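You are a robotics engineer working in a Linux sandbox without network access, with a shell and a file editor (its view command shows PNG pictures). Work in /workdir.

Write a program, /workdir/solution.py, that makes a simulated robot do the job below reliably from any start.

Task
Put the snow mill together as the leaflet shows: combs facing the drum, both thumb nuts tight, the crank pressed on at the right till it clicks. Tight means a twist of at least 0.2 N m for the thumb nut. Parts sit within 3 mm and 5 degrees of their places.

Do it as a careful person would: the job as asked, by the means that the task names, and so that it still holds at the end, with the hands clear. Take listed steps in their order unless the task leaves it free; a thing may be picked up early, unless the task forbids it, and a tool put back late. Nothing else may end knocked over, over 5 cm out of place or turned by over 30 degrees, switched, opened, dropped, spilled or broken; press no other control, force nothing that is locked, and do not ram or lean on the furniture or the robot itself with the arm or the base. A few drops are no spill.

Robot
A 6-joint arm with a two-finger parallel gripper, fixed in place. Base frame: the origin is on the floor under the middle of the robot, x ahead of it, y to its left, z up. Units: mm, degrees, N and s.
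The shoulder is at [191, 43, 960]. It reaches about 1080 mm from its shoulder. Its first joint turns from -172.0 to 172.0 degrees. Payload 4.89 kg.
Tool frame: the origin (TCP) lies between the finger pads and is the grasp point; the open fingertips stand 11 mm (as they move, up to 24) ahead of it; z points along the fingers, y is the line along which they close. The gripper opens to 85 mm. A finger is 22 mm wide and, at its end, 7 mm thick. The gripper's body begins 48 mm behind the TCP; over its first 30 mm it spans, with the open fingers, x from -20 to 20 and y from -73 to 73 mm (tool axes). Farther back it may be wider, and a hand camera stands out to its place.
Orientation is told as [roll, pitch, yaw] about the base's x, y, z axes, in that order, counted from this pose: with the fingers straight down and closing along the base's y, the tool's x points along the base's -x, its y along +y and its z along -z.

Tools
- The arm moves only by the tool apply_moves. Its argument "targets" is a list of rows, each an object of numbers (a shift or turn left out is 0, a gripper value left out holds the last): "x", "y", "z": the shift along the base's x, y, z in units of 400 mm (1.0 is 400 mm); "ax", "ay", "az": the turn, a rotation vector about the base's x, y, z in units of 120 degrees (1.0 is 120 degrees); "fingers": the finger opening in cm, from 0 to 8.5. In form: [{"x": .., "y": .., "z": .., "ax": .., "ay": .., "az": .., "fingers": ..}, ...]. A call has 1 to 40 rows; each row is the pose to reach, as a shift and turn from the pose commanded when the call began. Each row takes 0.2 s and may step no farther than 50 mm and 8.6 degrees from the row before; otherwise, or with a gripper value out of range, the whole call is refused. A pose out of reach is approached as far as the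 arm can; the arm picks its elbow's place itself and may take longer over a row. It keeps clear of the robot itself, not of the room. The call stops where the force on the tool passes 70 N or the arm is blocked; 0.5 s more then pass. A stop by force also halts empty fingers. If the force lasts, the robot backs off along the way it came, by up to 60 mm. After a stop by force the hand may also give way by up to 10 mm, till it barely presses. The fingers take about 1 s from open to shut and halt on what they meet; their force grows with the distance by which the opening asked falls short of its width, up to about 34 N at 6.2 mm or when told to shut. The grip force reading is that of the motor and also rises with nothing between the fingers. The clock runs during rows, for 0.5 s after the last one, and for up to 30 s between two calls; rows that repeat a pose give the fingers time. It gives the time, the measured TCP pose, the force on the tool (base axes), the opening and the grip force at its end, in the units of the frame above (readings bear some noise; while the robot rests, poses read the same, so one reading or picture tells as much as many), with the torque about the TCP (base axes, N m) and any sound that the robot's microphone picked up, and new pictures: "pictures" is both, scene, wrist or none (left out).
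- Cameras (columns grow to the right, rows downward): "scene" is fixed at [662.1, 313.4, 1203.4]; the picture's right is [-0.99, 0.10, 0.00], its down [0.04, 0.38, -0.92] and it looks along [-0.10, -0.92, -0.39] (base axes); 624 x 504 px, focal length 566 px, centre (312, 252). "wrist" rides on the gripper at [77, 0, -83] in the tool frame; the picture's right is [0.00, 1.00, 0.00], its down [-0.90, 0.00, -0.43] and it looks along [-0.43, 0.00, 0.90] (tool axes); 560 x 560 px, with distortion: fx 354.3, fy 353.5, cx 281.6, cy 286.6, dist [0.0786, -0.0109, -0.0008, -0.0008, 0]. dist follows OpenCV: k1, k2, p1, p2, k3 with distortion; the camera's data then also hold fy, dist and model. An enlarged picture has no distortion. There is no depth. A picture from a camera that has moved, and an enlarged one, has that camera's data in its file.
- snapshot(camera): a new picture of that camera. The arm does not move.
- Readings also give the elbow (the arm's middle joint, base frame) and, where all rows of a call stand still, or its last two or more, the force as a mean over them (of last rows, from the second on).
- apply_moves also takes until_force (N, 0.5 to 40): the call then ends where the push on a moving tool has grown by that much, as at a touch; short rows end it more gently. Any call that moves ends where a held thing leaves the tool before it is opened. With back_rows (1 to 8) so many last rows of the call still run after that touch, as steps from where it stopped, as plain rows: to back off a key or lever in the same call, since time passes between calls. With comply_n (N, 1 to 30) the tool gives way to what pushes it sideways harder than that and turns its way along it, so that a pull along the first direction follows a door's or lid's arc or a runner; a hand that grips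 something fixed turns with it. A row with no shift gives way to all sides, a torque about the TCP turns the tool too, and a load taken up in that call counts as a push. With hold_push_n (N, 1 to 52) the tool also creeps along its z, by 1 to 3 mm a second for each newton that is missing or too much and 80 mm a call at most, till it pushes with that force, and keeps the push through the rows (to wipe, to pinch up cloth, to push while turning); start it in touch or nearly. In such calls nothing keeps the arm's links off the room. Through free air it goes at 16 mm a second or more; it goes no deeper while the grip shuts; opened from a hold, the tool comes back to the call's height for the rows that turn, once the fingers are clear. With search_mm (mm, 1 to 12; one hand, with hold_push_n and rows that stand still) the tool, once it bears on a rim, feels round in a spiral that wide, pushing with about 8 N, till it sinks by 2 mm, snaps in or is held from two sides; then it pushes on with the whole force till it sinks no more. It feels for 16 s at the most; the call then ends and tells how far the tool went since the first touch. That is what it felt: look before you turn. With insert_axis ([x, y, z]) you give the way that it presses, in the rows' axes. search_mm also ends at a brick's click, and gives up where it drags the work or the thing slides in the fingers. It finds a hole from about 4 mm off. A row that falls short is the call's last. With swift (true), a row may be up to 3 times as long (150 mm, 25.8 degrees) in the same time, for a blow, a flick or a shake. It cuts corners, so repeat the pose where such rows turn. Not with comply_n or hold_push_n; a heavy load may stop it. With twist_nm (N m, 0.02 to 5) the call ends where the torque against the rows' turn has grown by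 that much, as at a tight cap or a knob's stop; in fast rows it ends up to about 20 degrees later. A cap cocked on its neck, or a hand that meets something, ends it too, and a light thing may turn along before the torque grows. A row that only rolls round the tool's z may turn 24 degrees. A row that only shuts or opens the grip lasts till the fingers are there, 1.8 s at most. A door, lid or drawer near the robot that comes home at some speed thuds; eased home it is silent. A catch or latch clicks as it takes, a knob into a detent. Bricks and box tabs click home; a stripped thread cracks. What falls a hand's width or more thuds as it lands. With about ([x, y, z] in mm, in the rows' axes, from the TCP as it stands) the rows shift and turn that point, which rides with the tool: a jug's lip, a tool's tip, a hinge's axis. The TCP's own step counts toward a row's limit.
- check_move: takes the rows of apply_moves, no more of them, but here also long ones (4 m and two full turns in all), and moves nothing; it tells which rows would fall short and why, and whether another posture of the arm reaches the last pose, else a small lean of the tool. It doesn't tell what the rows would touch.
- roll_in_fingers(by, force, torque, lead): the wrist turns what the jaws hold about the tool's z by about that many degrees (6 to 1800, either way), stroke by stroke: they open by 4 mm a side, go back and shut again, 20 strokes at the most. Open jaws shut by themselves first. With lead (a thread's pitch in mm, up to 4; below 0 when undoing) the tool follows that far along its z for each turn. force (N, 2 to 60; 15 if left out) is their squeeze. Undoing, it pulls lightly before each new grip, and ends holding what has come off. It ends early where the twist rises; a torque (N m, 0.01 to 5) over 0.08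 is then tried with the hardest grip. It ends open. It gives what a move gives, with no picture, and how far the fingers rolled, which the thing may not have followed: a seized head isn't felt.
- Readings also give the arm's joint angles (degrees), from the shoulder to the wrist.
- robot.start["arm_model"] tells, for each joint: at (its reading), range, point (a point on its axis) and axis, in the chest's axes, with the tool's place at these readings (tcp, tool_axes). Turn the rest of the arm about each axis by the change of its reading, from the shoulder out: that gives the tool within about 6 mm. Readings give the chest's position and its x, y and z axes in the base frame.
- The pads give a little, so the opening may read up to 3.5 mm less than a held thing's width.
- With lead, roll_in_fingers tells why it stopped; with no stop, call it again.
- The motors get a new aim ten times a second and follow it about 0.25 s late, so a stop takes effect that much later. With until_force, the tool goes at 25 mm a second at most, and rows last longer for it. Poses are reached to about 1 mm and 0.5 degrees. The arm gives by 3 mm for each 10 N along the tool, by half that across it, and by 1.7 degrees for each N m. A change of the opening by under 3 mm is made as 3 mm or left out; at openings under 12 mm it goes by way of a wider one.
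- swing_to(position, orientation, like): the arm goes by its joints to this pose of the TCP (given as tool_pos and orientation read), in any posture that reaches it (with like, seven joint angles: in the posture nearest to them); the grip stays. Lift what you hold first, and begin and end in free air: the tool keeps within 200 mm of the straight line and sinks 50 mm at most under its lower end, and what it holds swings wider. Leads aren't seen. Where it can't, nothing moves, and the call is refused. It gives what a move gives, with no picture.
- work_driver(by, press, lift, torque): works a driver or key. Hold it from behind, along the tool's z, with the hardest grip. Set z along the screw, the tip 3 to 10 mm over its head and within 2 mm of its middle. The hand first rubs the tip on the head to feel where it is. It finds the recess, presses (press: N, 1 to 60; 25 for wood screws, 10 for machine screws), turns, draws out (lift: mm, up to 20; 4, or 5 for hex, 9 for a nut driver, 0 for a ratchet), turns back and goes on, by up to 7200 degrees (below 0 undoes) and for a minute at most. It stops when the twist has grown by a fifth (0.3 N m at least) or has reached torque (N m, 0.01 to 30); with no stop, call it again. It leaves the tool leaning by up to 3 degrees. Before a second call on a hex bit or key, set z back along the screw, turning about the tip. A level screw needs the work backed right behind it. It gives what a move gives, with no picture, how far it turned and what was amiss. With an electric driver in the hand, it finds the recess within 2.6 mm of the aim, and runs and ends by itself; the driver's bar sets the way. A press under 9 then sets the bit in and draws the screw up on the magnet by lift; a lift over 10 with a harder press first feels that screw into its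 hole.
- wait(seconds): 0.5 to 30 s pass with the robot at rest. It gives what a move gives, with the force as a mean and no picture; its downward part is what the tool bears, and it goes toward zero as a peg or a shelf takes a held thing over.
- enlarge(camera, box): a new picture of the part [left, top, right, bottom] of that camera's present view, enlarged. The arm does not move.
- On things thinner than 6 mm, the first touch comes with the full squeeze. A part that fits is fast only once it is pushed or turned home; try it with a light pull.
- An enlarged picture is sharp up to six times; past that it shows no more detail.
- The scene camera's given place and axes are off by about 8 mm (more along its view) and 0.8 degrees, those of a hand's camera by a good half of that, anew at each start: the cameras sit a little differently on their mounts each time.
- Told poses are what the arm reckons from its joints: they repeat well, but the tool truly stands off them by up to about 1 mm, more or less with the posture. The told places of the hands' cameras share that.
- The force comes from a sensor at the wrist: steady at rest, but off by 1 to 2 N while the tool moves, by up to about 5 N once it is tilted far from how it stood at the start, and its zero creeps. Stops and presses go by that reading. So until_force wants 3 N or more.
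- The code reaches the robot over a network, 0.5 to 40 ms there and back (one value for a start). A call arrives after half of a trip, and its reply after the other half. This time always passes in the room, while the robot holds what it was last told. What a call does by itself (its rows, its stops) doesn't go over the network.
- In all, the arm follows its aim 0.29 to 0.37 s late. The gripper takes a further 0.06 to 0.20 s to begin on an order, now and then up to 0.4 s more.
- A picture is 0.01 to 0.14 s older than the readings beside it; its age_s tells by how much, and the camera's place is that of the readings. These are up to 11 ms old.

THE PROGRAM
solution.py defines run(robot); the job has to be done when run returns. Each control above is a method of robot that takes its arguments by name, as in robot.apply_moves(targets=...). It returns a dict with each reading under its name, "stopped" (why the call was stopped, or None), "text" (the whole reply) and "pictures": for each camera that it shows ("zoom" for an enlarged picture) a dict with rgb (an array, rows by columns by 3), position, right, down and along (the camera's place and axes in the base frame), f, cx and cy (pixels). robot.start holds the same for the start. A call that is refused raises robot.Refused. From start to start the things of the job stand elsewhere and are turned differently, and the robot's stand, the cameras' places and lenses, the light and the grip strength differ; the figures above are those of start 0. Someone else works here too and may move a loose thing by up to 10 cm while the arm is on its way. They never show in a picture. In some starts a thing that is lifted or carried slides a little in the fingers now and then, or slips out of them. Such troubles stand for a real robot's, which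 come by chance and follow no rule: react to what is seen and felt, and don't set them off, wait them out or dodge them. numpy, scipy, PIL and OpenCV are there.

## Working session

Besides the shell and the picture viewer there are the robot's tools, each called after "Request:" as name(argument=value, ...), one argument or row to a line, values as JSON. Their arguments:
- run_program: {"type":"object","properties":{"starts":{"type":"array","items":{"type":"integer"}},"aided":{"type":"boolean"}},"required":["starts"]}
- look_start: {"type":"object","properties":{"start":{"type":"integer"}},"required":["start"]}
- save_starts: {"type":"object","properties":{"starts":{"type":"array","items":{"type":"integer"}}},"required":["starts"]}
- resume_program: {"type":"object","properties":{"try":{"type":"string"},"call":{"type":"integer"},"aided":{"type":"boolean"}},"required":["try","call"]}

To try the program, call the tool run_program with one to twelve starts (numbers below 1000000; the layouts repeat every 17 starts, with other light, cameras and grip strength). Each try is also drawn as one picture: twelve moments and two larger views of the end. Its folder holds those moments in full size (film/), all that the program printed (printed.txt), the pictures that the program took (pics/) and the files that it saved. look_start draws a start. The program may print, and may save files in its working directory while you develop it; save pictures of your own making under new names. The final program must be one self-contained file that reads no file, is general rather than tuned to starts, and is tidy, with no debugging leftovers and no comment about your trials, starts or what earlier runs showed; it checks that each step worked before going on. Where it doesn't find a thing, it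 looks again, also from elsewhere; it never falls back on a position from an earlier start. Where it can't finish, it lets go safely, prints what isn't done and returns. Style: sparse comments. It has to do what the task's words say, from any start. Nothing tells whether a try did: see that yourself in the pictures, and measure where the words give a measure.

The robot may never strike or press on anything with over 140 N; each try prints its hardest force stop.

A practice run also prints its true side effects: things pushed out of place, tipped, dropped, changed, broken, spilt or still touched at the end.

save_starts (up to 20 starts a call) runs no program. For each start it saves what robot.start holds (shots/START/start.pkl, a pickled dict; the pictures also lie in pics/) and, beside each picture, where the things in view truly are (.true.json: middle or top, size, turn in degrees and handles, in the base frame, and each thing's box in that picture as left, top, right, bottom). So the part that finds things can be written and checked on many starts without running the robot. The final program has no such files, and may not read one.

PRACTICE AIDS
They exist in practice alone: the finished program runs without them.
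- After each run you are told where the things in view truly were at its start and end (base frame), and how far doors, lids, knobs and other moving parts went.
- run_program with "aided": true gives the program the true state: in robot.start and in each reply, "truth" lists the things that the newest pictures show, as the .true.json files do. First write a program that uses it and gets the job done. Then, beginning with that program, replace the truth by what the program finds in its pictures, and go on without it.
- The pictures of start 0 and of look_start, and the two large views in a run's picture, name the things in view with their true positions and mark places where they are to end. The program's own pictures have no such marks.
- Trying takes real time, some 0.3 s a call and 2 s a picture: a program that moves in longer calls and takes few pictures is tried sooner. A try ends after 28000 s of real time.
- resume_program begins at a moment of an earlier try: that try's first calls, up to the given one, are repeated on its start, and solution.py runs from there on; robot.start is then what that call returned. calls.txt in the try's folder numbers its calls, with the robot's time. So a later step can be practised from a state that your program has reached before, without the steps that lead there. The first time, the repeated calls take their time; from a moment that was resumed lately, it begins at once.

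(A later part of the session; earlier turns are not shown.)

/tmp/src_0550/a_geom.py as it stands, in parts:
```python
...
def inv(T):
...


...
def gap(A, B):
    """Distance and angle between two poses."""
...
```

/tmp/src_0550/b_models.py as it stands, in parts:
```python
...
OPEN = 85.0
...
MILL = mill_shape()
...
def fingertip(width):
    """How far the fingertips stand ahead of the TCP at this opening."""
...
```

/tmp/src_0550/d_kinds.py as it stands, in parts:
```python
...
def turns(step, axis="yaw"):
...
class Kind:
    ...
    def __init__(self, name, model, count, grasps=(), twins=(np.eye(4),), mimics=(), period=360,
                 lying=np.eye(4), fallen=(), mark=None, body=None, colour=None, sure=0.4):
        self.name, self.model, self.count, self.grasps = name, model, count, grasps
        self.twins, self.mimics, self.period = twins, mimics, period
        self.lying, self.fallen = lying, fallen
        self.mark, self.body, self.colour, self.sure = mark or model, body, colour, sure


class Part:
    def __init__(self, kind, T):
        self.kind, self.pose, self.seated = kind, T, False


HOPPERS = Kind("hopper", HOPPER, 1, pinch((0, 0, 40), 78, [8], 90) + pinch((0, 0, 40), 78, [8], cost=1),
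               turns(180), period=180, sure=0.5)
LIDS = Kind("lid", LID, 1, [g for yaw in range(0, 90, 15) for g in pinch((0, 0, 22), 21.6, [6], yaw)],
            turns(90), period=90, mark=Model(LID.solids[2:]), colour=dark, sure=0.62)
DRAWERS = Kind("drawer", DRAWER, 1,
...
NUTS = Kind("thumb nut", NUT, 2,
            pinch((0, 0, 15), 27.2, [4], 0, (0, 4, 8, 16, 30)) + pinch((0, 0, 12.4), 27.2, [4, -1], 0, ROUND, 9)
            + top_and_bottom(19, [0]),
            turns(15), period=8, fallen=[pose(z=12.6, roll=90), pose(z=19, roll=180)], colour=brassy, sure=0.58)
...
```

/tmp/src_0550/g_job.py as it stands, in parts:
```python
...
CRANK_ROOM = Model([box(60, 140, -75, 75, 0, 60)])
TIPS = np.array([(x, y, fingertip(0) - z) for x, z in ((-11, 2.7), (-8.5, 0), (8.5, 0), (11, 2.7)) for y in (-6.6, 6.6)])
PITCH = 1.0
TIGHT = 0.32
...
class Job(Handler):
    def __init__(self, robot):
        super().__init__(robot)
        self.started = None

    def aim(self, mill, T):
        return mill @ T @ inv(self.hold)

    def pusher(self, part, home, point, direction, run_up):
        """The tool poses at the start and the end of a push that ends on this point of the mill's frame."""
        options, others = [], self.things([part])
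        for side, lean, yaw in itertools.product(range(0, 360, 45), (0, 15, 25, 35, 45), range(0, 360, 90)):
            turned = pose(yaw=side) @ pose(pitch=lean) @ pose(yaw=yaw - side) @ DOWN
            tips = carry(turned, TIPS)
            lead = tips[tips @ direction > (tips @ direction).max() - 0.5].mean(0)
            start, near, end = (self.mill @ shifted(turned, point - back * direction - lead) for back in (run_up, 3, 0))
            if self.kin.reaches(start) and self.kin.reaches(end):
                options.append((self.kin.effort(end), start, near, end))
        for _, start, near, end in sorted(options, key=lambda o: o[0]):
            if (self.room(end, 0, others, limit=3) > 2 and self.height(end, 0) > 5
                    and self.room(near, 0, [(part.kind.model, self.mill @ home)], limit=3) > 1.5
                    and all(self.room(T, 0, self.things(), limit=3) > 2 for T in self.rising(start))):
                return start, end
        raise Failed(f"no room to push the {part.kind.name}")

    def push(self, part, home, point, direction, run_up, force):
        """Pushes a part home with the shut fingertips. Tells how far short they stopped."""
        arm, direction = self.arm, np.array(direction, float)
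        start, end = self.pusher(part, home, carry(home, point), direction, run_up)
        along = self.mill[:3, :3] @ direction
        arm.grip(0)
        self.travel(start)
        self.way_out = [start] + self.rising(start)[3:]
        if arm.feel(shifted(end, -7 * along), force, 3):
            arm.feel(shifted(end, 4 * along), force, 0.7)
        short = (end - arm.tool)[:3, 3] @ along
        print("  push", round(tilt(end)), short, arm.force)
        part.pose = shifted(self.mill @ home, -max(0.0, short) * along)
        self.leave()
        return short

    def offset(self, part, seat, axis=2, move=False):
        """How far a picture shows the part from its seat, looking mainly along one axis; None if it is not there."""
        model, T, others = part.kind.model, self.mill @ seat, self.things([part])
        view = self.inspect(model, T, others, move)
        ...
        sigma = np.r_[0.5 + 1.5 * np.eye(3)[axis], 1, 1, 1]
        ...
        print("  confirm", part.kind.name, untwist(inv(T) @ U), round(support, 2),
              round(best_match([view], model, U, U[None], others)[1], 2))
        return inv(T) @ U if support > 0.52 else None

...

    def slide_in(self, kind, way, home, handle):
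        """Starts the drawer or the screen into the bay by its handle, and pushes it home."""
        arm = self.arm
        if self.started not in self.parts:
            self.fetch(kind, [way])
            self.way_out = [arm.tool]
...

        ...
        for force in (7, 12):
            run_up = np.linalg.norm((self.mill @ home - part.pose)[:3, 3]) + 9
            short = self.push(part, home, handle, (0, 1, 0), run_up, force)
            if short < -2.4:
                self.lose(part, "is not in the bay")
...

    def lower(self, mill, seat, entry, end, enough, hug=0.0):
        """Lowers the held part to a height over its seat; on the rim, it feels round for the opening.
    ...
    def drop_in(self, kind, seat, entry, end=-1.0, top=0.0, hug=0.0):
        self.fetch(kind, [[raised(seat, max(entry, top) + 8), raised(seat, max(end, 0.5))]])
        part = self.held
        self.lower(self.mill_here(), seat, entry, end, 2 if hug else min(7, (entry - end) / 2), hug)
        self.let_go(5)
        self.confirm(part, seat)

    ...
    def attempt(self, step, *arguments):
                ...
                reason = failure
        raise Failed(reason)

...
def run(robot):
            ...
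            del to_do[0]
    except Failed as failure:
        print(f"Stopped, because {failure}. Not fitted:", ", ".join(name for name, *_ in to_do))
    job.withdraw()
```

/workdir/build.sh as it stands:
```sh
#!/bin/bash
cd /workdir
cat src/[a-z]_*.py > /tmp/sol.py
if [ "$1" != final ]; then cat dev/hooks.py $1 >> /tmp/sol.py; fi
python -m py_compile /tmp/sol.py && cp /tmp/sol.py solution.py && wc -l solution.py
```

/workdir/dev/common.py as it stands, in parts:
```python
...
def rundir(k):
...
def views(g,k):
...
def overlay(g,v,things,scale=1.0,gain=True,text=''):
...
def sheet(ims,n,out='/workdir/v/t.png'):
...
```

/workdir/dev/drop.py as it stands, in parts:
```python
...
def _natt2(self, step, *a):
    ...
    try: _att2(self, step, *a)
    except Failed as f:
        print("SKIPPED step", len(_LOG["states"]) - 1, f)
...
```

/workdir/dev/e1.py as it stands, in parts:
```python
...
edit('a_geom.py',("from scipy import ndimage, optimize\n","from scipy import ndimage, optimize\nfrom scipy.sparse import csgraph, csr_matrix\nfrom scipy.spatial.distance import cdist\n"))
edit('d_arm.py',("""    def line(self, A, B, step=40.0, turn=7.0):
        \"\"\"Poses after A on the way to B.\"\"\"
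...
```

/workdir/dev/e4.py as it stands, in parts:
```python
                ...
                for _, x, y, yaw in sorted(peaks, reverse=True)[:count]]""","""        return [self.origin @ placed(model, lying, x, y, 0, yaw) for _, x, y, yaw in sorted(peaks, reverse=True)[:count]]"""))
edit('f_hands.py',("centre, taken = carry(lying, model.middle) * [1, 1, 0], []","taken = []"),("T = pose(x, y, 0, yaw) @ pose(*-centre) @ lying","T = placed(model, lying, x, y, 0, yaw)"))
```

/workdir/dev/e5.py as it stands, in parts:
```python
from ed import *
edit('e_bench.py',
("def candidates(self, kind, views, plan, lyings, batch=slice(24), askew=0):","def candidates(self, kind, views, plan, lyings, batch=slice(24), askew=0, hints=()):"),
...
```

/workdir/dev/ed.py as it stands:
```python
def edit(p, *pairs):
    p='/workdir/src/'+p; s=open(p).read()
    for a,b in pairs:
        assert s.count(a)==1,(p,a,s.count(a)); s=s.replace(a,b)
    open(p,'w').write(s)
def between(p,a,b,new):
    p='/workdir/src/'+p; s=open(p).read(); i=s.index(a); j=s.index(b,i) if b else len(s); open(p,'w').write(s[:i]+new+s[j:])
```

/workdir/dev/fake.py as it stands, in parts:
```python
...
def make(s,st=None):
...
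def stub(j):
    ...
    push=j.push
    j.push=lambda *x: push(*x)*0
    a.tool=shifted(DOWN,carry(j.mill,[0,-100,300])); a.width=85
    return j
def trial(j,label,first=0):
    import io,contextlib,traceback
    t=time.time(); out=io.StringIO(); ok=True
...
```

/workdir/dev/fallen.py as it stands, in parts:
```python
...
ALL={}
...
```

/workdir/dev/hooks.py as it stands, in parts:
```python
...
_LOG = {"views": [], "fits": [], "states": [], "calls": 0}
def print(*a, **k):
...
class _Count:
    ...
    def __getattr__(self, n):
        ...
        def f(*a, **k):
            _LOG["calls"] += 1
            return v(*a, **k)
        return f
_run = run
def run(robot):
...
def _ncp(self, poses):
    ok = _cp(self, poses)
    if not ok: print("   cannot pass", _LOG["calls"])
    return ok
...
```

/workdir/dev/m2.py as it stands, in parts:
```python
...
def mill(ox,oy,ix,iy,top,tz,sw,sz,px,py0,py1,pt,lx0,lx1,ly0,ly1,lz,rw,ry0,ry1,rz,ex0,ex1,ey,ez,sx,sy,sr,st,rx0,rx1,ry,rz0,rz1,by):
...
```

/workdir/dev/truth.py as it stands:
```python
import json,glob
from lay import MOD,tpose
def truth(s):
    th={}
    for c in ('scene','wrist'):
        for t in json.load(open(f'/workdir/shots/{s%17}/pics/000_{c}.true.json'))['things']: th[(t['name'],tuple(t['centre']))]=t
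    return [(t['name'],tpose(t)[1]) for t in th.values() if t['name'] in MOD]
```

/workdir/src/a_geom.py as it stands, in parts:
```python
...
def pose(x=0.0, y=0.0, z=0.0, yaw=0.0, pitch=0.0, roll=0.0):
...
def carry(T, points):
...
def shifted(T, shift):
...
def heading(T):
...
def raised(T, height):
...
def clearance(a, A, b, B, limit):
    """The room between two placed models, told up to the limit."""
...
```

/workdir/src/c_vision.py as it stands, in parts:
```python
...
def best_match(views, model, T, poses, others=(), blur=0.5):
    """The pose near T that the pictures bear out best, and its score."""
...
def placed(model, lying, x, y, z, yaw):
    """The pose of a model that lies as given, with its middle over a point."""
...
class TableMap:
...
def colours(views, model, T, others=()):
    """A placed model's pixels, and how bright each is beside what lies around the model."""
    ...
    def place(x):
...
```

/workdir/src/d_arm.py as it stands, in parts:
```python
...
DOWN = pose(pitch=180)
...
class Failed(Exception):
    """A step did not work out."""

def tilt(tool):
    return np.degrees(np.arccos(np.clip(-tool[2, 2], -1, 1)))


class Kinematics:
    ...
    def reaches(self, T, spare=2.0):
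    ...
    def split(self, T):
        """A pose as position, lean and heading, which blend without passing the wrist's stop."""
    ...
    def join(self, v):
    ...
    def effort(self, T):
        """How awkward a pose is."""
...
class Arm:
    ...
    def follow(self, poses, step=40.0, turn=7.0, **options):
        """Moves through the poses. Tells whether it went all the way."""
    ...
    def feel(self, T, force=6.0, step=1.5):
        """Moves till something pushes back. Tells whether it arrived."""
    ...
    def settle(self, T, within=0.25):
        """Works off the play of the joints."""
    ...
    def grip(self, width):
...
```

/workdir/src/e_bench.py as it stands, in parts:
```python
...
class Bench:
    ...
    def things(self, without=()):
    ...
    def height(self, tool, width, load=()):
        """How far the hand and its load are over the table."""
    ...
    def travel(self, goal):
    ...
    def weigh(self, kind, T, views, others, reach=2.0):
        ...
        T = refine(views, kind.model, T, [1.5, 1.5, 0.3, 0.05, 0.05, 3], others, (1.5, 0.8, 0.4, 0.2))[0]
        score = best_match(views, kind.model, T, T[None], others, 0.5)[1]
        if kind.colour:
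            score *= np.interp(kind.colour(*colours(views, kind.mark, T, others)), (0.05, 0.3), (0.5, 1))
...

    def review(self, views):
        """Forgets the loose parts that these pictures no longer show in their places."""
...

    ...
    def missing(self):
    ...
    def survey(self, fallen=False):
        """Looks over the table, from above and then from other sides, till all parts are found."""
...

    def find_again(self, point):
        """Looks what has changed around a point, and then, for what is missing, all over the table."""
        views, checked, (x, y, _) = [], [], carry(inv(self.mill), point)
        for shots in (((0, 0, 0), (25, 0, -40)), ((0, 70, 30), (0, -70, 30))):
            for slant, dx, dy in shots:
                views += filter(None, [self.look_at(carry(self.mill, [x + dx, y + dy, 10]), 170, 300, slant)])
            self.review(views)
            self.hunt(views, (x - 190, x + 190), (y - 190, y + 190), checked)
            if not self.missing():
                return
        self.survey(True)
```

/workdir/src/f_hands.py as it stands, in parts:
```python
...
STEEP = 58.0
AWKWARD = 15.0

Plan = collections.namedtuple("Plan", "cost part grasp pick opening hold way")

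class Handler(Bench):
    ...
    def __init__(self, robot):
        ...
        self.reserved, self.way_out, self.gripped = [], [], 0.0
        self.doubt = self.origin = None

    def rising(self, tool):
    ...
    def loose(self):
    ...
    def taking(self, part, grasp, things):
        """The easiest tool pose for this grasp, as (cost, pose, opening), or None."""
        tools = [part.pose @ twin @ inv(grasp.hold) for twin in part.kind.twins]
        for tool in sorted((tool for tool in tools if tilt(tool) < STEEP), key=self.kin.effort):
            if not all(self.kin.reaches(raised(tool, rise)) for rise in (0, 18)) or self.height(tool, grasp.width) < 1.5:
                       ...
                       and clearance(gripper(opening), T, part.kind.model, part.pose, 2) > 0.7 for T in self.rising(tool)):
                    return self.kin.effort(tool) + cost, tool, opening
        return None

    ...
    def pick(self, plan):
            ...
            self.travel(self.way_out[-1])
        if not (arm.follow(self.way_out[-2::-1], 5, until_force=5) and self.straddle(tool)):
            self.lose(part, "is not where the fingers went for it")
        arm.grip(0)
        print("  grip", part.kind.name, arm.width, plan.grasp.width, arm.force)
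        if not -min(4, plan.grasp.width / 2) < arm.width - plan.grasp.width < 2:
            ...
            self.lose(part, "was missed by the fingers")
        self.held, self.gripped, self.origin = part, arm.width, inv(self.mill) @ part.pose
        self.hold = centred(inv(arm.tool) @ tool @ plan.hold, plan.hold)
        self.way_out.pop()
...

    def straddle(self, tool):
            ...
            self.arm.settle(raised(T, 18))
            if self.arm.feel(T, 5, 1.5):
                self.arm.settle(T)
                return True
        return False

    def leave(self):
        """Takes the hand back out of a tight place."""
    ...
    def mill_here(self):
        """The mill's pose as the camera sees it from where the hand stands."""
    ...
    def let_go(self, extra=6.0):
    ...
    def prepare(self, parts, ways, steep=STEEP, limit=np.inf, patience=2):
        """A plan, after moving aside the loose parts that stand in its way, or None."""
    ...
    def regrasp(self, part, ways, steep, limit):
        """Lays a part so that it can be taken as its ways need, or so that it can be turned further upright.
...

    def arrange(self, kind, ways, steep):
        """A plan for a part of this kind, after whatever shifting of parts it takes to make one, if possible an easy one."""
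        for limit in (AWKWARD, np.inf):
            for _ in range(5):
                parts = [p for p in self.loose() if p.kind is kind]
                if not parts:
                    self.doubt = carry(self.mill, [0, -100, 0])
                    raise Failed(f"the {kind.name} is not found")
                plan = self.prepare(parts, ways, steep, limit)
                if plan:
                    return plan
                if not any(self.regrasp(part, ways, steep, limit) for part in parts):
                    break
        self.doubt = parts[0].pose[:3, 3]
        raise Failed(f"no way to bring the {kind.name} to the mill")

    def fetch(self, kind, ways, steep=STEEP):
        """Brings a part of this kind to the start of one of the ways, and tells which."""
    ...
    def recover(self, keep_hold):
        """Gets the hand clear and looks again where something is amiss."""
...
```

```bash
cd /workdir/dev && sed -n 1325,1345p ../runs/026_start15/calls.txt | tr '\n' ';'; cat > t14.py <<'E'
from fake import *
V,L=views(g,'026_start15')
sheet([overlay(g,V[i],[],0.7,text=str(i)) for i in (270,271,272,273)],4)
E
./py t14.py
```

```text
1325 2144.7 s apply_moves;1326 2145.5 s apply_moves;1327 2146.4 s apply_moves;1328 2147.2 s apply_moves;1329 2148.1 s apply_moves;1330 2151.1 s apply_moves;1331 2152.0 s apply_moves;1332 2152.8 s apply_moves;1333 2153.7 s apply_moves;1334 2154.5 s apply_moves;1335 2156.6 s apply_moves;1336 2157.8 s apply_moves;1337 2158.9 s apply_moves;1338 2159.2 s check_move;1339 2162.2 s apply_moves;1340 2163.2 s wait;1341 2163.3 s enlarge;1342 2164.8 s apply_moves;1343 2164.8 s check_move;1344 2166.7 s apply_moves;1345 2167.7 s wait;
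```

View /workdir/v/t.png

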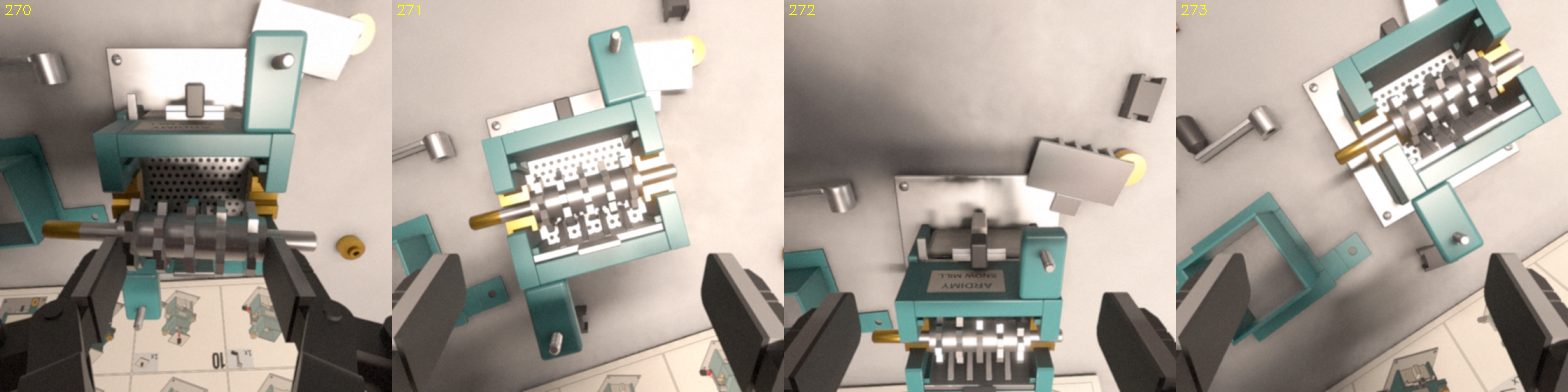

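```bash
cd /workdir/dev && cat > e6.py <<'E'
from ed import *
edit('d_arm.py',('''def tilt(tool):''','''class Stuck(Exception):
    """Trying again is of no use."""


def tilt(tool):'''))
edit('f_hands.py',
("AWKWARD = 15.0\n","AWKWARD = 15.0\nTIPS = np.array([(x, y, fingertip(0) - z) for x, z in ((-11, 2.7), (-8.5, 0), (8.5, 0), (11, 2.7)) for y in (-6.6, 6.6)])\n"),
("        self.doubt = self.origin = None","        self.doubt, self.origin, self.misses = None, None, []"),
("""        tools = [part.pose @ twin @ inv(grasp.hold) for twin in part.kind.twins]
""","""        misses = sum(missed is grasp for missed in self.misses)
        tools = [part.pose @ twin @ inv(grasp.hold) for twin in part.kind.twins if misses < 2]
"""),
("return self.kin.effort(tool) + cost, tool, opening","return self.kin.effort(tool) + cost + 3 * misses, tool, opening"),
("""        if not (arm.follow(self.way_out[-2::-1], 5, until_force=5)""","""        self.misses.append(plan.grasp)
        if not (arm.follow(self.way_out[-2::-1], 5, until_force=5)"""),
("""        self.held, self.gripped, self.origin = part, arm.width, inv(self.mill) @ part.pose
""","""        self.held, self.gripped, self.origin, self.misses = part, arm.width, inv(self.mill) @ part.pose, []
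"""),
("""            if self.arm.feel(T, 5, 1.5):
                self.arm.settle(T)
                return True
""","""            if self.arm.feel(T, 5, 1.5):
                self.arm.settle(T)
                return True
            if gap(self.arm.tool, T)[0] < 2:
                return True
"""),
("""    def arrange(self, kind, ways, steep):""",'''    def pushes(self, part, home, point, direction, run_up):
        """The tool poses at the start and the end of each push with the shut fingertips that ends on a point
        of the part as it lies at home, the easiest first."""
        options, others = [], self.things([part])
        for side, lean, yaw in itertools.product(range(0, 360, 45), (0, 15, 25, 35, 45), range(0, 360, 90)):
            turned = pose(yaw=heading(self.mill) + side) @ pose(pitch=lean) @ pose(yaw=yaw - side) @ DOWN
            tips = carry(turned, TIPS)
            lead = tips[tips @ direction > (tips @ direction).max() - 0.5].mean(0)
            start, near, end = (shifted(turned, point - back * direction - lead) for back in (run_up, 3, 0))
            if self.kin.reaches(start) and self.kin.reaches(end) and (lean or not side):
                options.append((self.kin.effort(end), start, near, end))
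        for _, start, near, end in sorted(options, key=lambda o: o[0]):
            if (self.room(end, 0, others, limit=3) > 2 and self.height(end, 0) > 3
                    and self.room(near, 0, [(part.kind.model, home)], limit=3) > 1.5
                    and all(self.room(T, 0, self.things(), limit=3) > 2 for T in self.rising(start))):
                yield start, end

    def drag(self, part):
        """Draws a part out of a tight place under the shut fingertips. Tells whether it could."""
        def room(shift, limit):
            return min(clearance(model, shifted(part.pose, shift + [0, 0, 3]), *thing, limit) for thing in others)

        def roomy(shift):
            edge = cv2.pointPolygonTest(self.ground, carry(inv(self.mill), middle + shift)[:2], True)
            return min(room(shift, 60), edge + 40)

        arm, model, others = self.arm, part.kind.model, self.things([part])
        middle, steps, own = carry(part.pose, model.middle), np.linspace(0, 1, 9)[:, None], room(np.zeros(3), 4)
        shifts = [carry(T, [length, 0, 0]) for T in turns(15) for length in (40, 70)]
        shifts = [s for s in sorted(shifts, key=roomy, reverse=True) if all(room(d, 4) > own - 1 for d in steps * s)]
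        corners = [carry(part.pose, solid.corners) for solid in model.solids]
        tops = [c[c[:, 2] > c[:, 2].max() - 1.5].mean(0) for c in corners]
        for top in sorted(tops, key=lambda top: np.linalg.norm(top - middle - [0, 0, 30]))[:4]:
            for (start, end), shift in itertools.product(self.pushes(part, part.pose, top, DOWN[:3, 2], 15), shifts[:8]):
                line = [shifted(end, d) for d in steps * shift]
                if all(self.kin.reaches(T) and self.room(T, 0, others, limit=3) > 2 for T in line + self.rising(line[-1])):
                    print("drag", part.kind.name, carry(inv(self.mill), top), shift, round(tilt(end)))
                    arm.grip(0)
                    self.travel(start)
                    if not arm.feel(raised(end, -5), 4, 0.7) and arm.feel(shifted(arm.tool, shift), 12, 4):
                        part.pose = shifted(part.pose, shift)
                    self.way_out, self.doubt, self.misses = self.rising(arm.tool)[2:], part.pose[:3, 3], []
                    self.recover(False)
                    return True
        return False

    def arrange(self, kind, ways, steep):'''),
("""        for limit in (AWKWARD, np.inf):
            for _ in range(5):
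                parts = [p for p in self.loose() if p.kind is kind]
                if not parts:
                    self.doubt = carry(self.mill, [0, -100, 0])
                    raise Failed(f"the {kind.name} is not found")
                plan = self.prepare(parts, ways, steep, limit)
                if plan:
                    return plan
                if not any(self.regrasp(part, ways, steep, limit) for part in parts):
                    break
        self.doubt = parts[0].pose[:3, 3]
""","""        def at_hand():
            if not any(p.kind is kind for p in self.loose()):
                self.arm.grip(OPEN)
                self.survey(True)
            return [p for p in self.loose() if p.kind is kind]

        for limit in (AWKWARD, np.inf):
            for _ in range(5):
                parts = at_hand()
                if not parts:
                    raise Stuck(f"the {kind.name} is not found")
                plan = self.prepare(parts, ways, steep, limit)
                if plan:
                    return plan
                if not (any(self.regrasp(part, ways, steep, limit) for part in parts)
                        or limit > AWKWARD and any(map(self.drag, parts))):
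                    break
        self.doubt = parts[0].pose[:3, 3]
"""))
between('g_job.py',"    def pusher(","        arm.grip(0)\n        self.travel(start)",'''    def push(self, part, home, handle, force):
        """Pushes a part home into the bay with the shut fingertips. Tells how far short they stopped."""
        arm, along, home = self.arm, self.mill[:3, 1], self.mill @ home
        run_up = gap(home, part.pose)[0] + 9
        start, end = next(self.pushes(part, home, carry(home, handle), along, run_up), (None, None))
        if start is None:
            raise Failed(f"no room to push the {part.kind.name}")
''')
edit('g_job.py',
("TIPS = np.array([(x, y, fingertip(0) - z) for x, z in ((-11, 2.7), (-8.5, 0), (8.5, 0), (11, 2.7)) for y in (-6.6, 6.6)])\n",""),
("shifted(self.mill @ home, -max(0.0, short) * along)","shifted(home, -max(0.0, short) * along)"),
("""            run_up = np.linalg.norm((self.mill @ home - part.pose)[:3, 3]) + 9
            short = self.push(part, home, handle, (0, 1, 0), run_up, force)
""","""            short = self.push(part, home, handle, force)
"""),
("        self.started = None\n\n    def aim","        self.started = self.target = None\n\n    def aim"),
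("""    def slide_in(""",'''    def find_again(self, point):
        """A part that was lost over the mill may have fallen into its place."""
        kind, seat = self.target or (None, None)
        if kind in self.missing() and np.hypot(*(carry(inv(self.mill), point) - seat[:3, 3])[:2]) < 60:
            part = Part(kind, self.mill @ seat)
            off = self.offset(part, seat, move=True)
            if off is not None and self.offset(part, seat, move=True) is not None:
                part.pose, self.started = part.pose @ off, part
                return self.parts.append(part)
        super().find_again(point)

    def slide_in('''),
("""        self.fetch(kind, [[raised(seat, max(entry, top) + 8), raised(seat, max(end, 0.5))]])
        part = self.held
        self.lower(self.mill_here(), seat, entry, end, 2 if hug else min(7, (entry - end) / 2), hug)
        self.let_go(5)
""","""        part, self.started, self.target = self.started, None, (kind, seat)
        if part not in self.parts:
            self.fetch(kind, [[raised(seat, max(entry, top) + 8), raised(seat, max(end, 0.5))]])
            part = self.held
            self.lower(self.mill_here(), seat, entry, end, 2 if hug else min(7, (entry - end) / 2), hug)
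            self.let_go(5)
"""),
("""        arm = self.arm
        if self.started in self.parts:
            part = self.started""","""        arm, self.target = self.arm, (NUTS, seat)
        if self.started in self.parts:
            part = self.started"""),
("""        self.started = None
        for count in range(10):""","""        self.started = self.target = None
        for count in range(12):"""),
("        raise Failed(reason)","        raise Stuck(reason)"),
("    except Failed as failure:\n        print(f\"Stopped","    except Stuck as failure:\n        print(f\"Stopped"),
)
E
./py e6.py; sed -i 's/    except Failed as f:/    except Stuck as f:/' drop.py
python - <<'E'
p='/workdir/dev/hooks.py'; s=open(p).read()
s=s.replace('''    if not ok: print("   cannot pass", _LOG["calls"])''','''    if not ok: print("   cannot pass", _LOG["calls"], _LOG.get("said", "")[:400])''')
s=s.replace('''            return v(*a, **k)
        return f
_run''','''            try: r = v(*a, **k)
            except self._r.Refused as e: _LOG["said"] = "refused " + str(e); print("   ~ refused", n, str(e)[:200]); raise
            if n == "check_move": _LOG["said"] = r["text"].replace("\\n", " ")
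            return r
        return f
_run''')
open(p,'w').write(s)
E
cat > t15.py <<'E'
# support of the seat check on empty and on filled seats
from fake import *
import re
res={}
for run in sys.argv[1:]:
    V,L=views(g,run); S=L['states']; ids=[int(l.split()[-1]) for l in open(rundir(run)+'/log.txt') if l.startswith('  == step')]
    for k in range(2,len(S)):
        j=make(int(run.split('start')[1]),S[k]); j.arm.mount=S[k]['mount']; name,step,*a=list(j.steps())[k]
        if step.__name__=='press_on': continue
        kind,seat=(NUTS,a[0]) if step.__name__=='screw_on' else a[:2]
        out=[]
        for i in [2,3,4,5,6,7][:6*(k==2)]+[ids[k]-1]+([ids[k+1]-1] if k+1<len(ids) else [len(L['views'])-1]):
            v=V[i]; j.inspect=lambda *x:v
            import io,contextlib; o=io.StringIO()
            with contextlib.redirect_stdout(o): j.offset(Part(kind,j.mill@seat),seat)
            out.append(' '.join(o.getvalue().split()[-2:]))
        res.setdefault(name,[]).append(out)
    V.clear()
for n,r in res.items(): print(n,'| empty',[e for o in r for e in o[:-1]][-12:],'| full',[o[-1] for o in r])
E
./py t15.py 025_start1 025_start2 025_start4 025_start6 025_start9 025_start13 025_start14 025_start16 | tr -d "'"
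```

```text
right bearing | empty [0.34 0.08, 0.41 0.11, 0.5 0.25, 0.57 0.29, 0.0 0.0, 0.32 0.14, 0.27 0.1, 0.3 0.09, 0.26 0.07, 0.36 0.18, 0.49 0.1, 0.0 0.0] | full [0.94 0.45, 0.96 0.45, 0.95 0.46, 0.95 0.51, 0.98 0.65, 0.94 0.49, 0.98 0.47, 0.93 0.37]
left bearing | empty [0.0 0.0, 0.0 0.0, 0.0 0.0, 0.0 0.0, 0.0 0.0, 0.0 0.0, 0.0 0.0, 0.0 0.0] | full [0.96 0.45, 0.96 0.48, 0.94 0.44, 0.92 0.45, 0.95 0.47, 0.96 0.48, 0.98 0.43, 0.95 0.44]
back comb | empty [0.27 -0.01, 0.28 0.02, 0.3 0.05, 0.32 0.02, 0.22 0.06, 0.19 -0.05, 0.32 0.02, 0.34 0.08] | full [0.85 0.47, 0.86 0.61, 0.65 0.57, 0.87 0.61, 0.83 0.51, 0.79 0.5, 0.83 0.61, 0.84 0.63]
front comb | empty [0.22 0.01, 0.26 0.03, 0.23 0.01, 0.24 0.03, 0.26 0.06, 0.26 0.02, 0.27 0.03, 0.28 0.06] | full [0.83 0.51, 0.9 0.44, 0.74 0.47, 0.88 0.52, 0.92 0.59, 0.84 0.56, 0.86 0.47, 0.84 0.53]
drum | empty [0.39 0.08, 0.33 0.14, 0.41 0.14, 0.41 0.02, 0.41 0.21, 0.39 0.03, 0.37 0.07, 0.26 -0.02] | full [0.76 0.38, 0.82 0.39, 0.73 0.36, 0.83 0.36, 0.81 0.39, 0.73 0.4, 0.78 0.37, 0.77 0.37]
right keeper | empty [0.4 0.04, 0.38 0.07, 0.36 0.12, 0.37 0.08, 0.36 0.12, 0.31 0.07, 0.41 0.11, 0.38 0.09] | full [0.94 0.53, 0.92 0.55, 0.92 0.5, 0.94 0.56, 0.95 0.57, 0.95 0.58, 0.95 0.57, 0.9 0.42]
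left keeper | empty [0.0 0.0, 0.0 0.0, 0.0 0.0, 0.0 0.0, 0.0 0.0, 0.0 0.0, 0.0 0.0, 0.0 0.0] | full [0.91 0.51, 0.77 0.5, 0.88 0.56, 0.93 0.42, 0.95 0.53, 0.89 0.52, 0.91 0.58, 0.89 0.48]
hopper | empty [0.45 0.03, 0.43 -0.03, 0.45 0.04, 0.46 0.01, 0.41 -0.01, 0.46 0.09, 0.49 0.06, 0.43 0.12] | full [0.84 0.74, 0.84 0.77, 0.82 0.63, 0.86 0.8, 0.84 0.8, 0.82 0.83, 0.85 0.8, 0.89 0.75]
back thumb nut | empty [0.39 0.39, 0.46 0.24, 0.36 -0.01, 0.5 0.46, 0.51 0.32, 0.28 0.15, 0.28 0.35, 0.55 0.34] | full [0.97 0.85, 0.97 0.83, 0.97 0.73, 0.95 0.75, 0.96 0.86, 0.95 0.82, 1.0 0.85, 0.98 0.82]
front thumb nut | empty [0.0 0.0, 0.0 0.0, 0.0 0.0, 0.0 0.0, 0.0 0.0, 0.0 0.0, 0.0 0.0, 0.0 0.0] | full [0.95 0.83, 0.94 0.85, 0.95 0.85, 0.98 0.78, 0.94 0.84, 0.95 0.82, 0.97 0.75, 0.94 0.8]
lid | empty [0.0 0.0, 0.0 0.0, 0.0 0.0, 0.0 0.0, 0.0 0.0, 0.0 0.0, 0.0 0.0, 0.0 0.0] | full [0.92 0.82, 0.8 0.84, 0.77 0.86, 0.81 0.88, 0.9 0.86, 0.8 0.88, 0.8 0.86, 0.79 0.85]
```

```bash
cd /workdir/dev && cat ../runs/02[2-5]_*/log.txt | grep "  confirm" | python -c "
import sys,collections,re
d=collections.defaultdict(list)
for l in sys.stdin:
    n=l[10:].split(' [')[0]; a,b=map(float,l.split()[-2:]); d[n].append((round(a+b,2),a,b))
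for n,v in d.items(): print(n,len(v),sorted(v)[:5])
"; cat > t16.py <<'E'
from fake import *
import io,contextlib
for run,k,rng_,steps in (('026_start17',11,range(286,330),(11,13)),('026_start24',11,range(301,340),(11,13)),('026_start24',6,range(87,130),(6,7,8,9))):
    V,L=views(g,run); S=L['states']; j=make(int(run.split('start')[1]),S[k]); j.arm.mount=S[k]['mount']
    for s in steps:
        name,step,*a=list(j.steps())[s]; kind,seat=(NUTS,a[0]) if step.__name__=='screw_on' else a[:2]; out=[]
        for i in rng_:
            v=V[i]; j.inspect=lambda *x:v; o=io.StringIO()
            with contextlib.redirect_stdout(o): j.offset(Part(kind,j.mill@seat),seat)
            a,b=map(float,o.getvalue().split()[-2:]); out.append((round(a+b,2),a,b))
        print(run,name,sorted(out)[-4:])
    V.clear()
E
./py t16.py
```

```text
drawer 8 [(1.23, 0.7, 0.53), (1.27, 0.73, 0.54), (1.29, 0.63, 0.66), (1.29, 0.73, 0.56), (1.3, 0.65, 0.65)]
screen 6 [(0.89, 0.58, 0.31), (0.92, 0.65, 0.27), (0.93, 0.43, 0.5), (0.95, 0.66, 0.29), (1.06, 0.65, 0.41)]
bearing 50 [(1.29, 0.92, 0.37), (1.3, 0.9, 0.4), (1.3, 0.93, 0.37), (1.3, 0.93, 0.37), (1.36, 0.93, 0.43)]
comb 47 [(1.21, 0.74, 0.47), (1.21, 0.81, 0.4), (1.22, 0.65, 0.57), (1.22, 0.7, 0.52), (1.27, 0.75, 0.52)]
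drum 21 [(1.07, 0.69, 0.38), (1.09, 0.73, 0.36), (1.12, 0.73, 0.39), (1.12, 0.76, 0.36), (1.13, 0.73, 0.4)]
keeper 59 [(0.49, 0.32, 0.17), (0.51, 0.33, 0.18), (0.65, 0.38, 0.27), (0.86, 0.49, 0.37), (0.87, 0.47, 0.4)]
hopper 17 [(1.45, 0.82, 0.63), (1.52, 0.79, 0.73), (1.55, 0.84, 0.71), (1.58, 0.84, 0.74), (1.61, 0.84, 0.77)]
thumb nut 33 [(1.7, 0.93, 0.77), (1.7, 0.95, 0.75), (1.7, 0.97, 0.73), (1.72, 0.97, 0.75), (1.74, 0.93, 0.81)]
crank 16 [(1.21, 0.63, 0.58), (1.21, 0.66, 0.55), (1.22, 0.62, 0.6), (1.23, 0.67, 0.56), (1.25, 0.64, 0.61)]
lid 16 [(1.54, 0.68, 0.86), (1.63, 0.77, 0.86), (1.63, 0.8, 0.83), (1.64, 0.79, 0.85), (1.64, 0.79, 0.85)]
026_start17 front thumb nut [(1.03, 0.6, 0.43), (1.04, 0.52, 0.52), (1.07, 0.56, 0.51), (1.13, 0.61, 0.52)]
026_start17 lid [(1.47, 0.71, 0.76), (1.61, 0.88, 0.73), (1.63, 0.82, 0.81), (1.68, 0.93, 0.75)]
026_start24 front thumb nut [(0.98, 0.58, 0.4), (1.02, 0.58, 0.44), (1.08, 0.58, 0.5), (1.1, 0.58, 0.52)]
026_start24 lid [(1.33, 0.66, 0.67), (1.39, 0.58, 0.81), (1.45, 0.75, 0.7), (1.49, 0.73, 0.76)]
026_start24 drum [(0.6, 0.51, 0.09), (0.65, 0.61, 0.04), (0.67, 0.55, 0.12), (0.83, 0.65, 0.18)]
026_start24 right keeper [(0.7, 0.43, 0.27), (0.87, 0.47, 0.4), (1.0, 1.0, 0.0), (1.3, 0.73, 0.57)]
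026_start24 left keeper [(0.9, 0.5, 0.4), (0.9, 0.73, 0.17), (0.96, 0.59, 0.37), (1.04, 0.58, 0.46)]
026_start24 hopper [(0.88, 0.56, 0.32), (0.94, 0.57, 0.37), (1.02, 0.55, 0.47), (1.03, 0.53, 0.5)]
```

```bash
cd /workdir/dev && cat > e7.py <<'E'
from ed import *
between('e_bench.py',"        score = best_match(views, kind.model, T, T[None], others, 0.5)[1]\n","    def review(","""        return T, kind.likeness(views, T, others)

""")
edit('d_kinds.py',("""        self.mark, self.body, self.colour, self.sure = mark or model, body, colour, sure
""",'''        self.mark, self.body, self.colour, self.sure = mark or model, body, colour, sure

    def likeness(self, views, T, others):
        """How well the pictures bear out such a part at this pose."""
        score = best_match(views, self.model, T, T[None], others)[1]
        if self.colour:
            score *= np.interp(self.colour(*colours(views, self.mark, T, others)), (0.05, 0.3), (0.5, 1))
        elif self.body:
            shown = best_match(views, self.mark, T, T[None], [*others, (self.body, T)], 0.8)[1]
            score *= np.interp(shown, (0.1, 0.3), (0.5, 1))
        return score
'''))
edit('g_job.py',("round(best_match([view], model, U, U[None], others)[1], 2))","round(part.kind.likeness([view], U, others), 2))"))
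E
./py e7.py; ./py t15.py 025_start1 025_start2 025_start4 025_start6 025_start9 025_start13 025_start14 025_start16 | tr -d "'" | sed 's/0.0 0.0, //g' & ./py t16.py; wait
```

```text
026_start17 front thumb nut [(0.78, 0.52, 0.26), (0.81, 0.56, 0.25), (0.82, 0.6, 0.22), (0.87, 0.61, 0.26)]
026_start17 lid [(1.24, 0.88, 0.36), (1.31, 0.93, 0.38), (1.34, 0.79, 0.55), (1.47, 0.71, 0.76)]
026_start24 front thumb nut [(0.78, 0.58, 0.2), (0.8, 0.58, 0.22), (0.83, 0.58, 0.25), (0.84, 0.58, 0.26)]
026_start24 lid [(1.11, 0.73, 0.38), (1.14, 0.67, 0.47), (1.15, 0.63, 0.52), (1.39, 0.58, 0.81)]
026_start24 drum [(0.56, 0.53, 0.03), (0.61, 0.55, 0.06), (0.63, 0.61, 0.02), (0.74, 0.65, 0.09)]
026_start24 right keeper [(0.66, 0.54, 0.12), (0.87, 0.47, 0.4), (1.0, 1.0, 0.0), (1.01, 0.73, 0.28)]
026_start24 left keeper [(0.77, 0.59, 0.18), (0.81, 0.58, 0.23), (0.82, 0.5, 0.32), (0.9, 0.73, 0.17)]
026_start24 hopper [(0.88, 0.56, 0.32), (0.94, 0.57, 0.37), (1.02, 0.55, 0.47), (1.03, 0.53, 0.5)]
right bearing | empty [0.34 0.04, 0.41 0.05, 0.5 0.13, 0.57 0.14, 0.32 0.07, 0.27 0.05, 0.3 0.05, 0.26 0.03, 0.36 0.09, 0.49 0.05, 0.0 0.0] | full [0.94 0.45, 0.96 0.45, 0.95 0.46, 0.95 0.51, 0.98 0.65, 0.94 0.49, 0.98 0.47, 0.93 0.37]
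left bearing | empty [0.0 0.0] | full [0.96 0.45, 0.96 0.48, 0.94 0.44, 0.92 0.45, 0.95 0.47, 0.96 0.48, 0.98 0.43, 0.95 0.44]
back comb | empty [0.27 -0.01, 0.28 0.02, 0.3 0.05, 0.32 0.02, 0.22 0.06, 0.19 -0.05, 0.32 0.02, 0.34 0.08] | full [0.85 0.47, 0.86 0.61, 0.65 0.57, 0.87 0.61, 0.83 0.51, 0.79 0.5, 0.83 0.61, 0.84 0.63]
front comb | empty [0.22 0.01, 0.26 0.03, 0.23 0.01, 0.24 0.03, 0.26 0.06, 0.26 0.02, 0.27 0.03, 0.28 0.06] | full [0.83 0.51, 0.9 0.44, 0.74 0.47, 0.88 0.52, 0.92 0.59, 0.84 0.56, 0.86 0.47, 0.84 0.53]
drum | empty [0.39 0.04, 0.33 0.07, 0.41 0.07, 0.41 0.02, 0.41 0.1, 0.39 0.02, 0.37 0.04, 0.26 -0.01] | full [0.76 0.38, 0.82 0.39, 0.73 0.36, 0.83 0.36, 0.81 0.39, 0.73 0.4, 0.78 0.37, 0.77 0.37]
right keeper | empty [0.4 0.04, 0.38 0.07, 0.36 0.12, 0.37 0.08, 0.36 0.12, 0.31 0.07, 0.41 0.11, 0.38 0.09] | full [0.94 0.53, 0.92 0.55, 0.92 0.5, 0.94 0.56, 0.95 0.57, 0.95 0.58, 0.95 0.57, 0.9 0.42]
left keeper | empty [0.0 0.0] | full [0.91 0.51, 0.77 0.5, 0.88 0.56, 0.93 0.42, 0.95 0.53, 0.89 0.52, 0.91 0.58, 0.89 0.48]
hopper | empty [0.45 0.03, 0.43 -0.03, 0.45 0.04, 0.46 0.01, 0.41 -0.01, 0.46 0.09, 0.49 0.06, 0.43 0.12] | full [0.84 0.74, 0.84 0.77, 0.82 0.63, 0.86 0.8, 0.84 0.8, 0.82 0.83, 0.85 0.8, 0.89 0.75]
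back thumb nut | empty [0.39 0.2, 0.46 0.12, 0.36 -0.01, 0.5 0.23, 0.51 0.16, 0.28 0.07, 0.28 0.18, 0.55 0.17] | full [0.97 0.85, 0.97 0.83, 0.97 0.73, 0.95 0.75, 0.96 0.86, 0.95 0.82, 1.0 0.85, 0.98 0.82]
front thumb nut | empty [0.0 0.0] | full [0.95 0.83, 0.94 0.85, 0.95 0.85, 0.98 0.78, 0.94 0.84, 0.95 0.82, 0.97 0.75, 0.94 0.8]
lid | empty [0.0 0.0] | full [0.92 0.82, 0.8 0.84, 0.77 0.86, 0.81 0.88, 0.9 0.86, 0.8 0.88, 0.8 0.86, 0.79 0.85]
```

```bash
cd /workdir/dev && cat > e8.py <<'E'
from ed import *
edit('g_job.py',
("def offset(self, part, seat, axis=2, move=False):","def offset(self, part, seat, axis=2, move=False, strict=False):"),
("        return inv(T) @ U if support > 0.52 else None","""        if support < 0.52 or strict and part.kind.likeness([view], U, others) < 0.8 * part.kind.sure:
            return None
        return inv(T) @ U"""),
("""            off = self.offset(part, seat, move=True)
            if off is not None and self.offset(part, seat, move=True) is not None:
                part.pose, self.started = part.pose @ off, part
""","""            offs = [off for _ in range(3) for off in [self.offset(part, seat, move=True, strict=True)] if off is not None]
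            if len(offs) > 1:
                part.pose, self.started = part.pose @ offs[0], part
"""))
E
./py e8.py; python - <<'E'
p='/workdir/dev/fake.py'; s=open(p).read()
s=s.replace("    j.push=lambda *x: push(*x)*0\n","    j.push=lambda *x: push(*x)*0\n    j.find_again=lambda p:None\n    feel=a.feel\n    a.feel=lambda T,*x: feel(raised(T,5),*x) and False if sys._getframe(1).f_code.co_name=='drag' and x[0]==4 else feel(T,*x)\n")
open(p,'w').write(s)
E
cat > near.py <<'E'
# planner test: a part lies close to the mill, or stuck over its seat
from fallen import *
IDX={'bearing':(2,3),'comb':(4,5),'keeper':(7,8),'thumb nut':(10,11),'drum':(6,),'crank':(12,),'lid':(13,),'hopper':(9,),'screen':(1,),'drawer':(0,)}
def near(s,seed,name):
    rng=np.random.default_rng(seed); k=IDX[name][-1]; j=stub(make(s,ALL[s][k])); part=[p for p in j.loose() if p.kind.name==name][0]; kind=part.kind
    while True:
        att=[kind.lying,*kind.fallen]; a=rng.integers(len(att)); xy=rng.uniform((-170,-190),(170,130))
        T=j.mill@placed(kind.model,att[a],*xy,0,rng.uniform(0,360))
        if all(clearance(kind.model,T,*t,5)>0.5 for t in j.things([part])) and clearance(kind.model,T,MILL,j.mill,50)<25: break
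    part.pose=T; steps=list(j.steps()); j.steps=lambda:steps[:k+1]
    return trial(j,f'{s}/{seed} {name} att{a} {xy.round()}',k)
def stuck(s,k,dz):
    j=stub(make(s,ALL[s][k])); steps=list(j.steps()); name,_,kind,seat,*_=steps[k]; j.steps=lambda:steps[:k+1]
    part=[p for p in j.loose() if p.kind is kind][0]; part.pose=j.mill@raised(seat,dz)
    return trial(j,f'{s} {name} +{dz}',k)
if __name__=='__main__':
    if sys.argv[1]=='stuck':
        for k in (2,3,4,5,6,7,8,9,13):
            for dz in (4,10): stuck(1,k,dz)
    else:
        names=sys.argv[3].split(',')
        for seed in range(int(sys.argv[1]),int(sys.argv[2])): near(sorted(ALL)[seed%len(ALL)],seed,names[seed%len(names)])
E
(timeout 550 ./py near.py stuck > /tmp/a.txt 2>&1 & timeout 550 ./py near.py 0 30 "crank,thumb nut,keeper,comb,bearing,drum,lid" > /tmp/b.txt 2>&1; wait); cut -c1-220 /tmp/a.txt /tmp/b.txt
```

```text
1 right bearing +4 0 s; 
1 right bearing +10 0 s; 
1 left bearing +4 0 s; 
1 left bearing +10 0 s; 
1 back comb +4 0 s; 
1 back comb +10 0 s; 
1 front comb +4 0 s; 
1 front comb +10 0 s; 
1 drum +4 14 s; FAIL drum Failed('no way to bring the drum to the mill') ['drop_in', 'fetch', 'arrange']
1 drum +10 14 s; FAIL drum Failed('no way to bring the drum to the mill') ['drop_in', 'fetch', 'arrange']
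1 right keeper +4 0 s; 
1 right keeper +10 0 s; 
1 left keeper +4 0 s; 
1 left keeper +10 0 s; 
1 hopper +4 0 s; 
1 hopper +10 0 s; 
1 lid +4 0 s; 
1 lid +10 0 s; 
0/0 crank att0 [-110.   86.] 8 s; park crank 
1/1 thumb nut att0 [-101. -106.] 1 s; 
2/2 keeper att0 [-119.  -52.] 1 s; 
4/3 comb att3 [-89.  66.] 10 s; drag comb ; park comb 
6/4 bearing att2 [  4. 122.] 10 s; park bearing ; park bearing 
7/5 drum att0 [-22. 122.] 25 s; drag drum ; drag drum ; drag drum ; drag drum ; drag drum ; FAIL drum Failed('no way to bring the drum to the mill') ['drop_in', 'fetch', 'arrange']
9/6 lid att0 [-128. -130.] 1 s; 
10/7 crank att0 [43. 97.] 29 s; drag crank ; drag crank ; park crank 
11/8 thumb nut att1 [ -83. -131.] 5 s; park thumb nut 
13/9 keeper att3 [ 73. 103.] 11 s; park keeper ; park keeper ; park keeper 
14/10 comb att3 [   4. -147.] 3 s; park comb 
16/11 bearing att3 [98. 25.] 11 s; park hopper ; park bearing ; park bearing 
0/12 drum att0 [-85. 113.] 1 s; 
1/13 lid att0 [124.  84.] 1 s; 
2/14 crank att0 [122.  15.] 6 s; park crank 
4/15 thumb nut att2 [107. -80.] 15 s; park thumb nut ; park thumb nut ; park thumb nut 
6/16 keeper att3 [103.  23.] 12 s; park keeper ; park keeper 
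7/17 comb att2 [-115.  -12.] 2 s; park comb 
9/18 bearing att2 [ 80. 100.] 8 s; park bearing ; park bearing 
10/19 drum att0 [ 50. 104.] 17 s; drag drum ; drag drum ; drum 8.1 36 79
11/20 lid att0 [ -67. -167.] 1 s; 
13/21 crank att0 [ -26. -154.] 5 s; park crank 
14/22 thumb nut att0 [101. -55.] 2 s; 
16/23 keeper att2 [52. 83.] 4 s; park keeper 
0/24 comb att2 [  35. -177.] 2 s; park comb 
1/25 bearing att0 [ -33. -130.] 2 s; bearing 9.7 24 35.2
2/26 drum att0 [  -3. -115.] 1 s; 
4/27 lid att0 [-60. 108.] 22 s; drag lid ; lid 4.0 12 37.6
6/28 crank att0 [-70. 120.] 1 s; 
7/29 thumb nut att2 [-107.   79.] 9 s; park thumb nut ; park thumb nut 
```

```bash
cd /workdir/dev && (./py fake.py 0 2 3 5 7 8 10 12 14 & ./py fake.py 1 4 6 9 11 13 15 16; wait) | cut -c1-160; cd .. && ./build.sh
```

```text
1 15 s; park comb ; thumb nut 4.9 8 35.2
4 13 s; park thumb nut ; keeper 4.2 12 35.2; hopper 9.3 24 85.0;   span 40 -30 5.5
0 29 s; park comb ; park thumb nut ; park bearing ; park thumb nut 
6 15 s; park comb ; park thumb nut 
2 23 s; park thumb nut ; park thumb nut ; park crank 
3 11 s; 
9 21 s; park thumb nut ; bearing 4.1 12 35.2; bearing 10.1 24 27.2; park keeper 
11 15 s; park thumb nut ; park comb 
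13 16 s; park thumb nut ; park comb 
5 36 s; park thumb nut ; park comb ; park bearing ; park thumb nut 
7 17 s; park thumb nut ; park comb ; park thumb nut ; hopper 5.0 12 85.0
15 23 s; park thumb nut ; park thumb nut ; park keeper 
8 12 s; park bearing ; keeper 4.0 12 35.2
16 22 s; park thumb nut ; park thumb nut ; park bearing 
10 29 s; park drawer ; park thumb nut ; park comb ; park thumb nut 
12 18 s; park thumb nut ; park comb ; keeper 4.1 12 35.2; park keeper ;   span 40 -50 5.499993
14 14 s; park comb ; park thumb nut ; keeper 8.0 24 35.2
2042 solution.py
```

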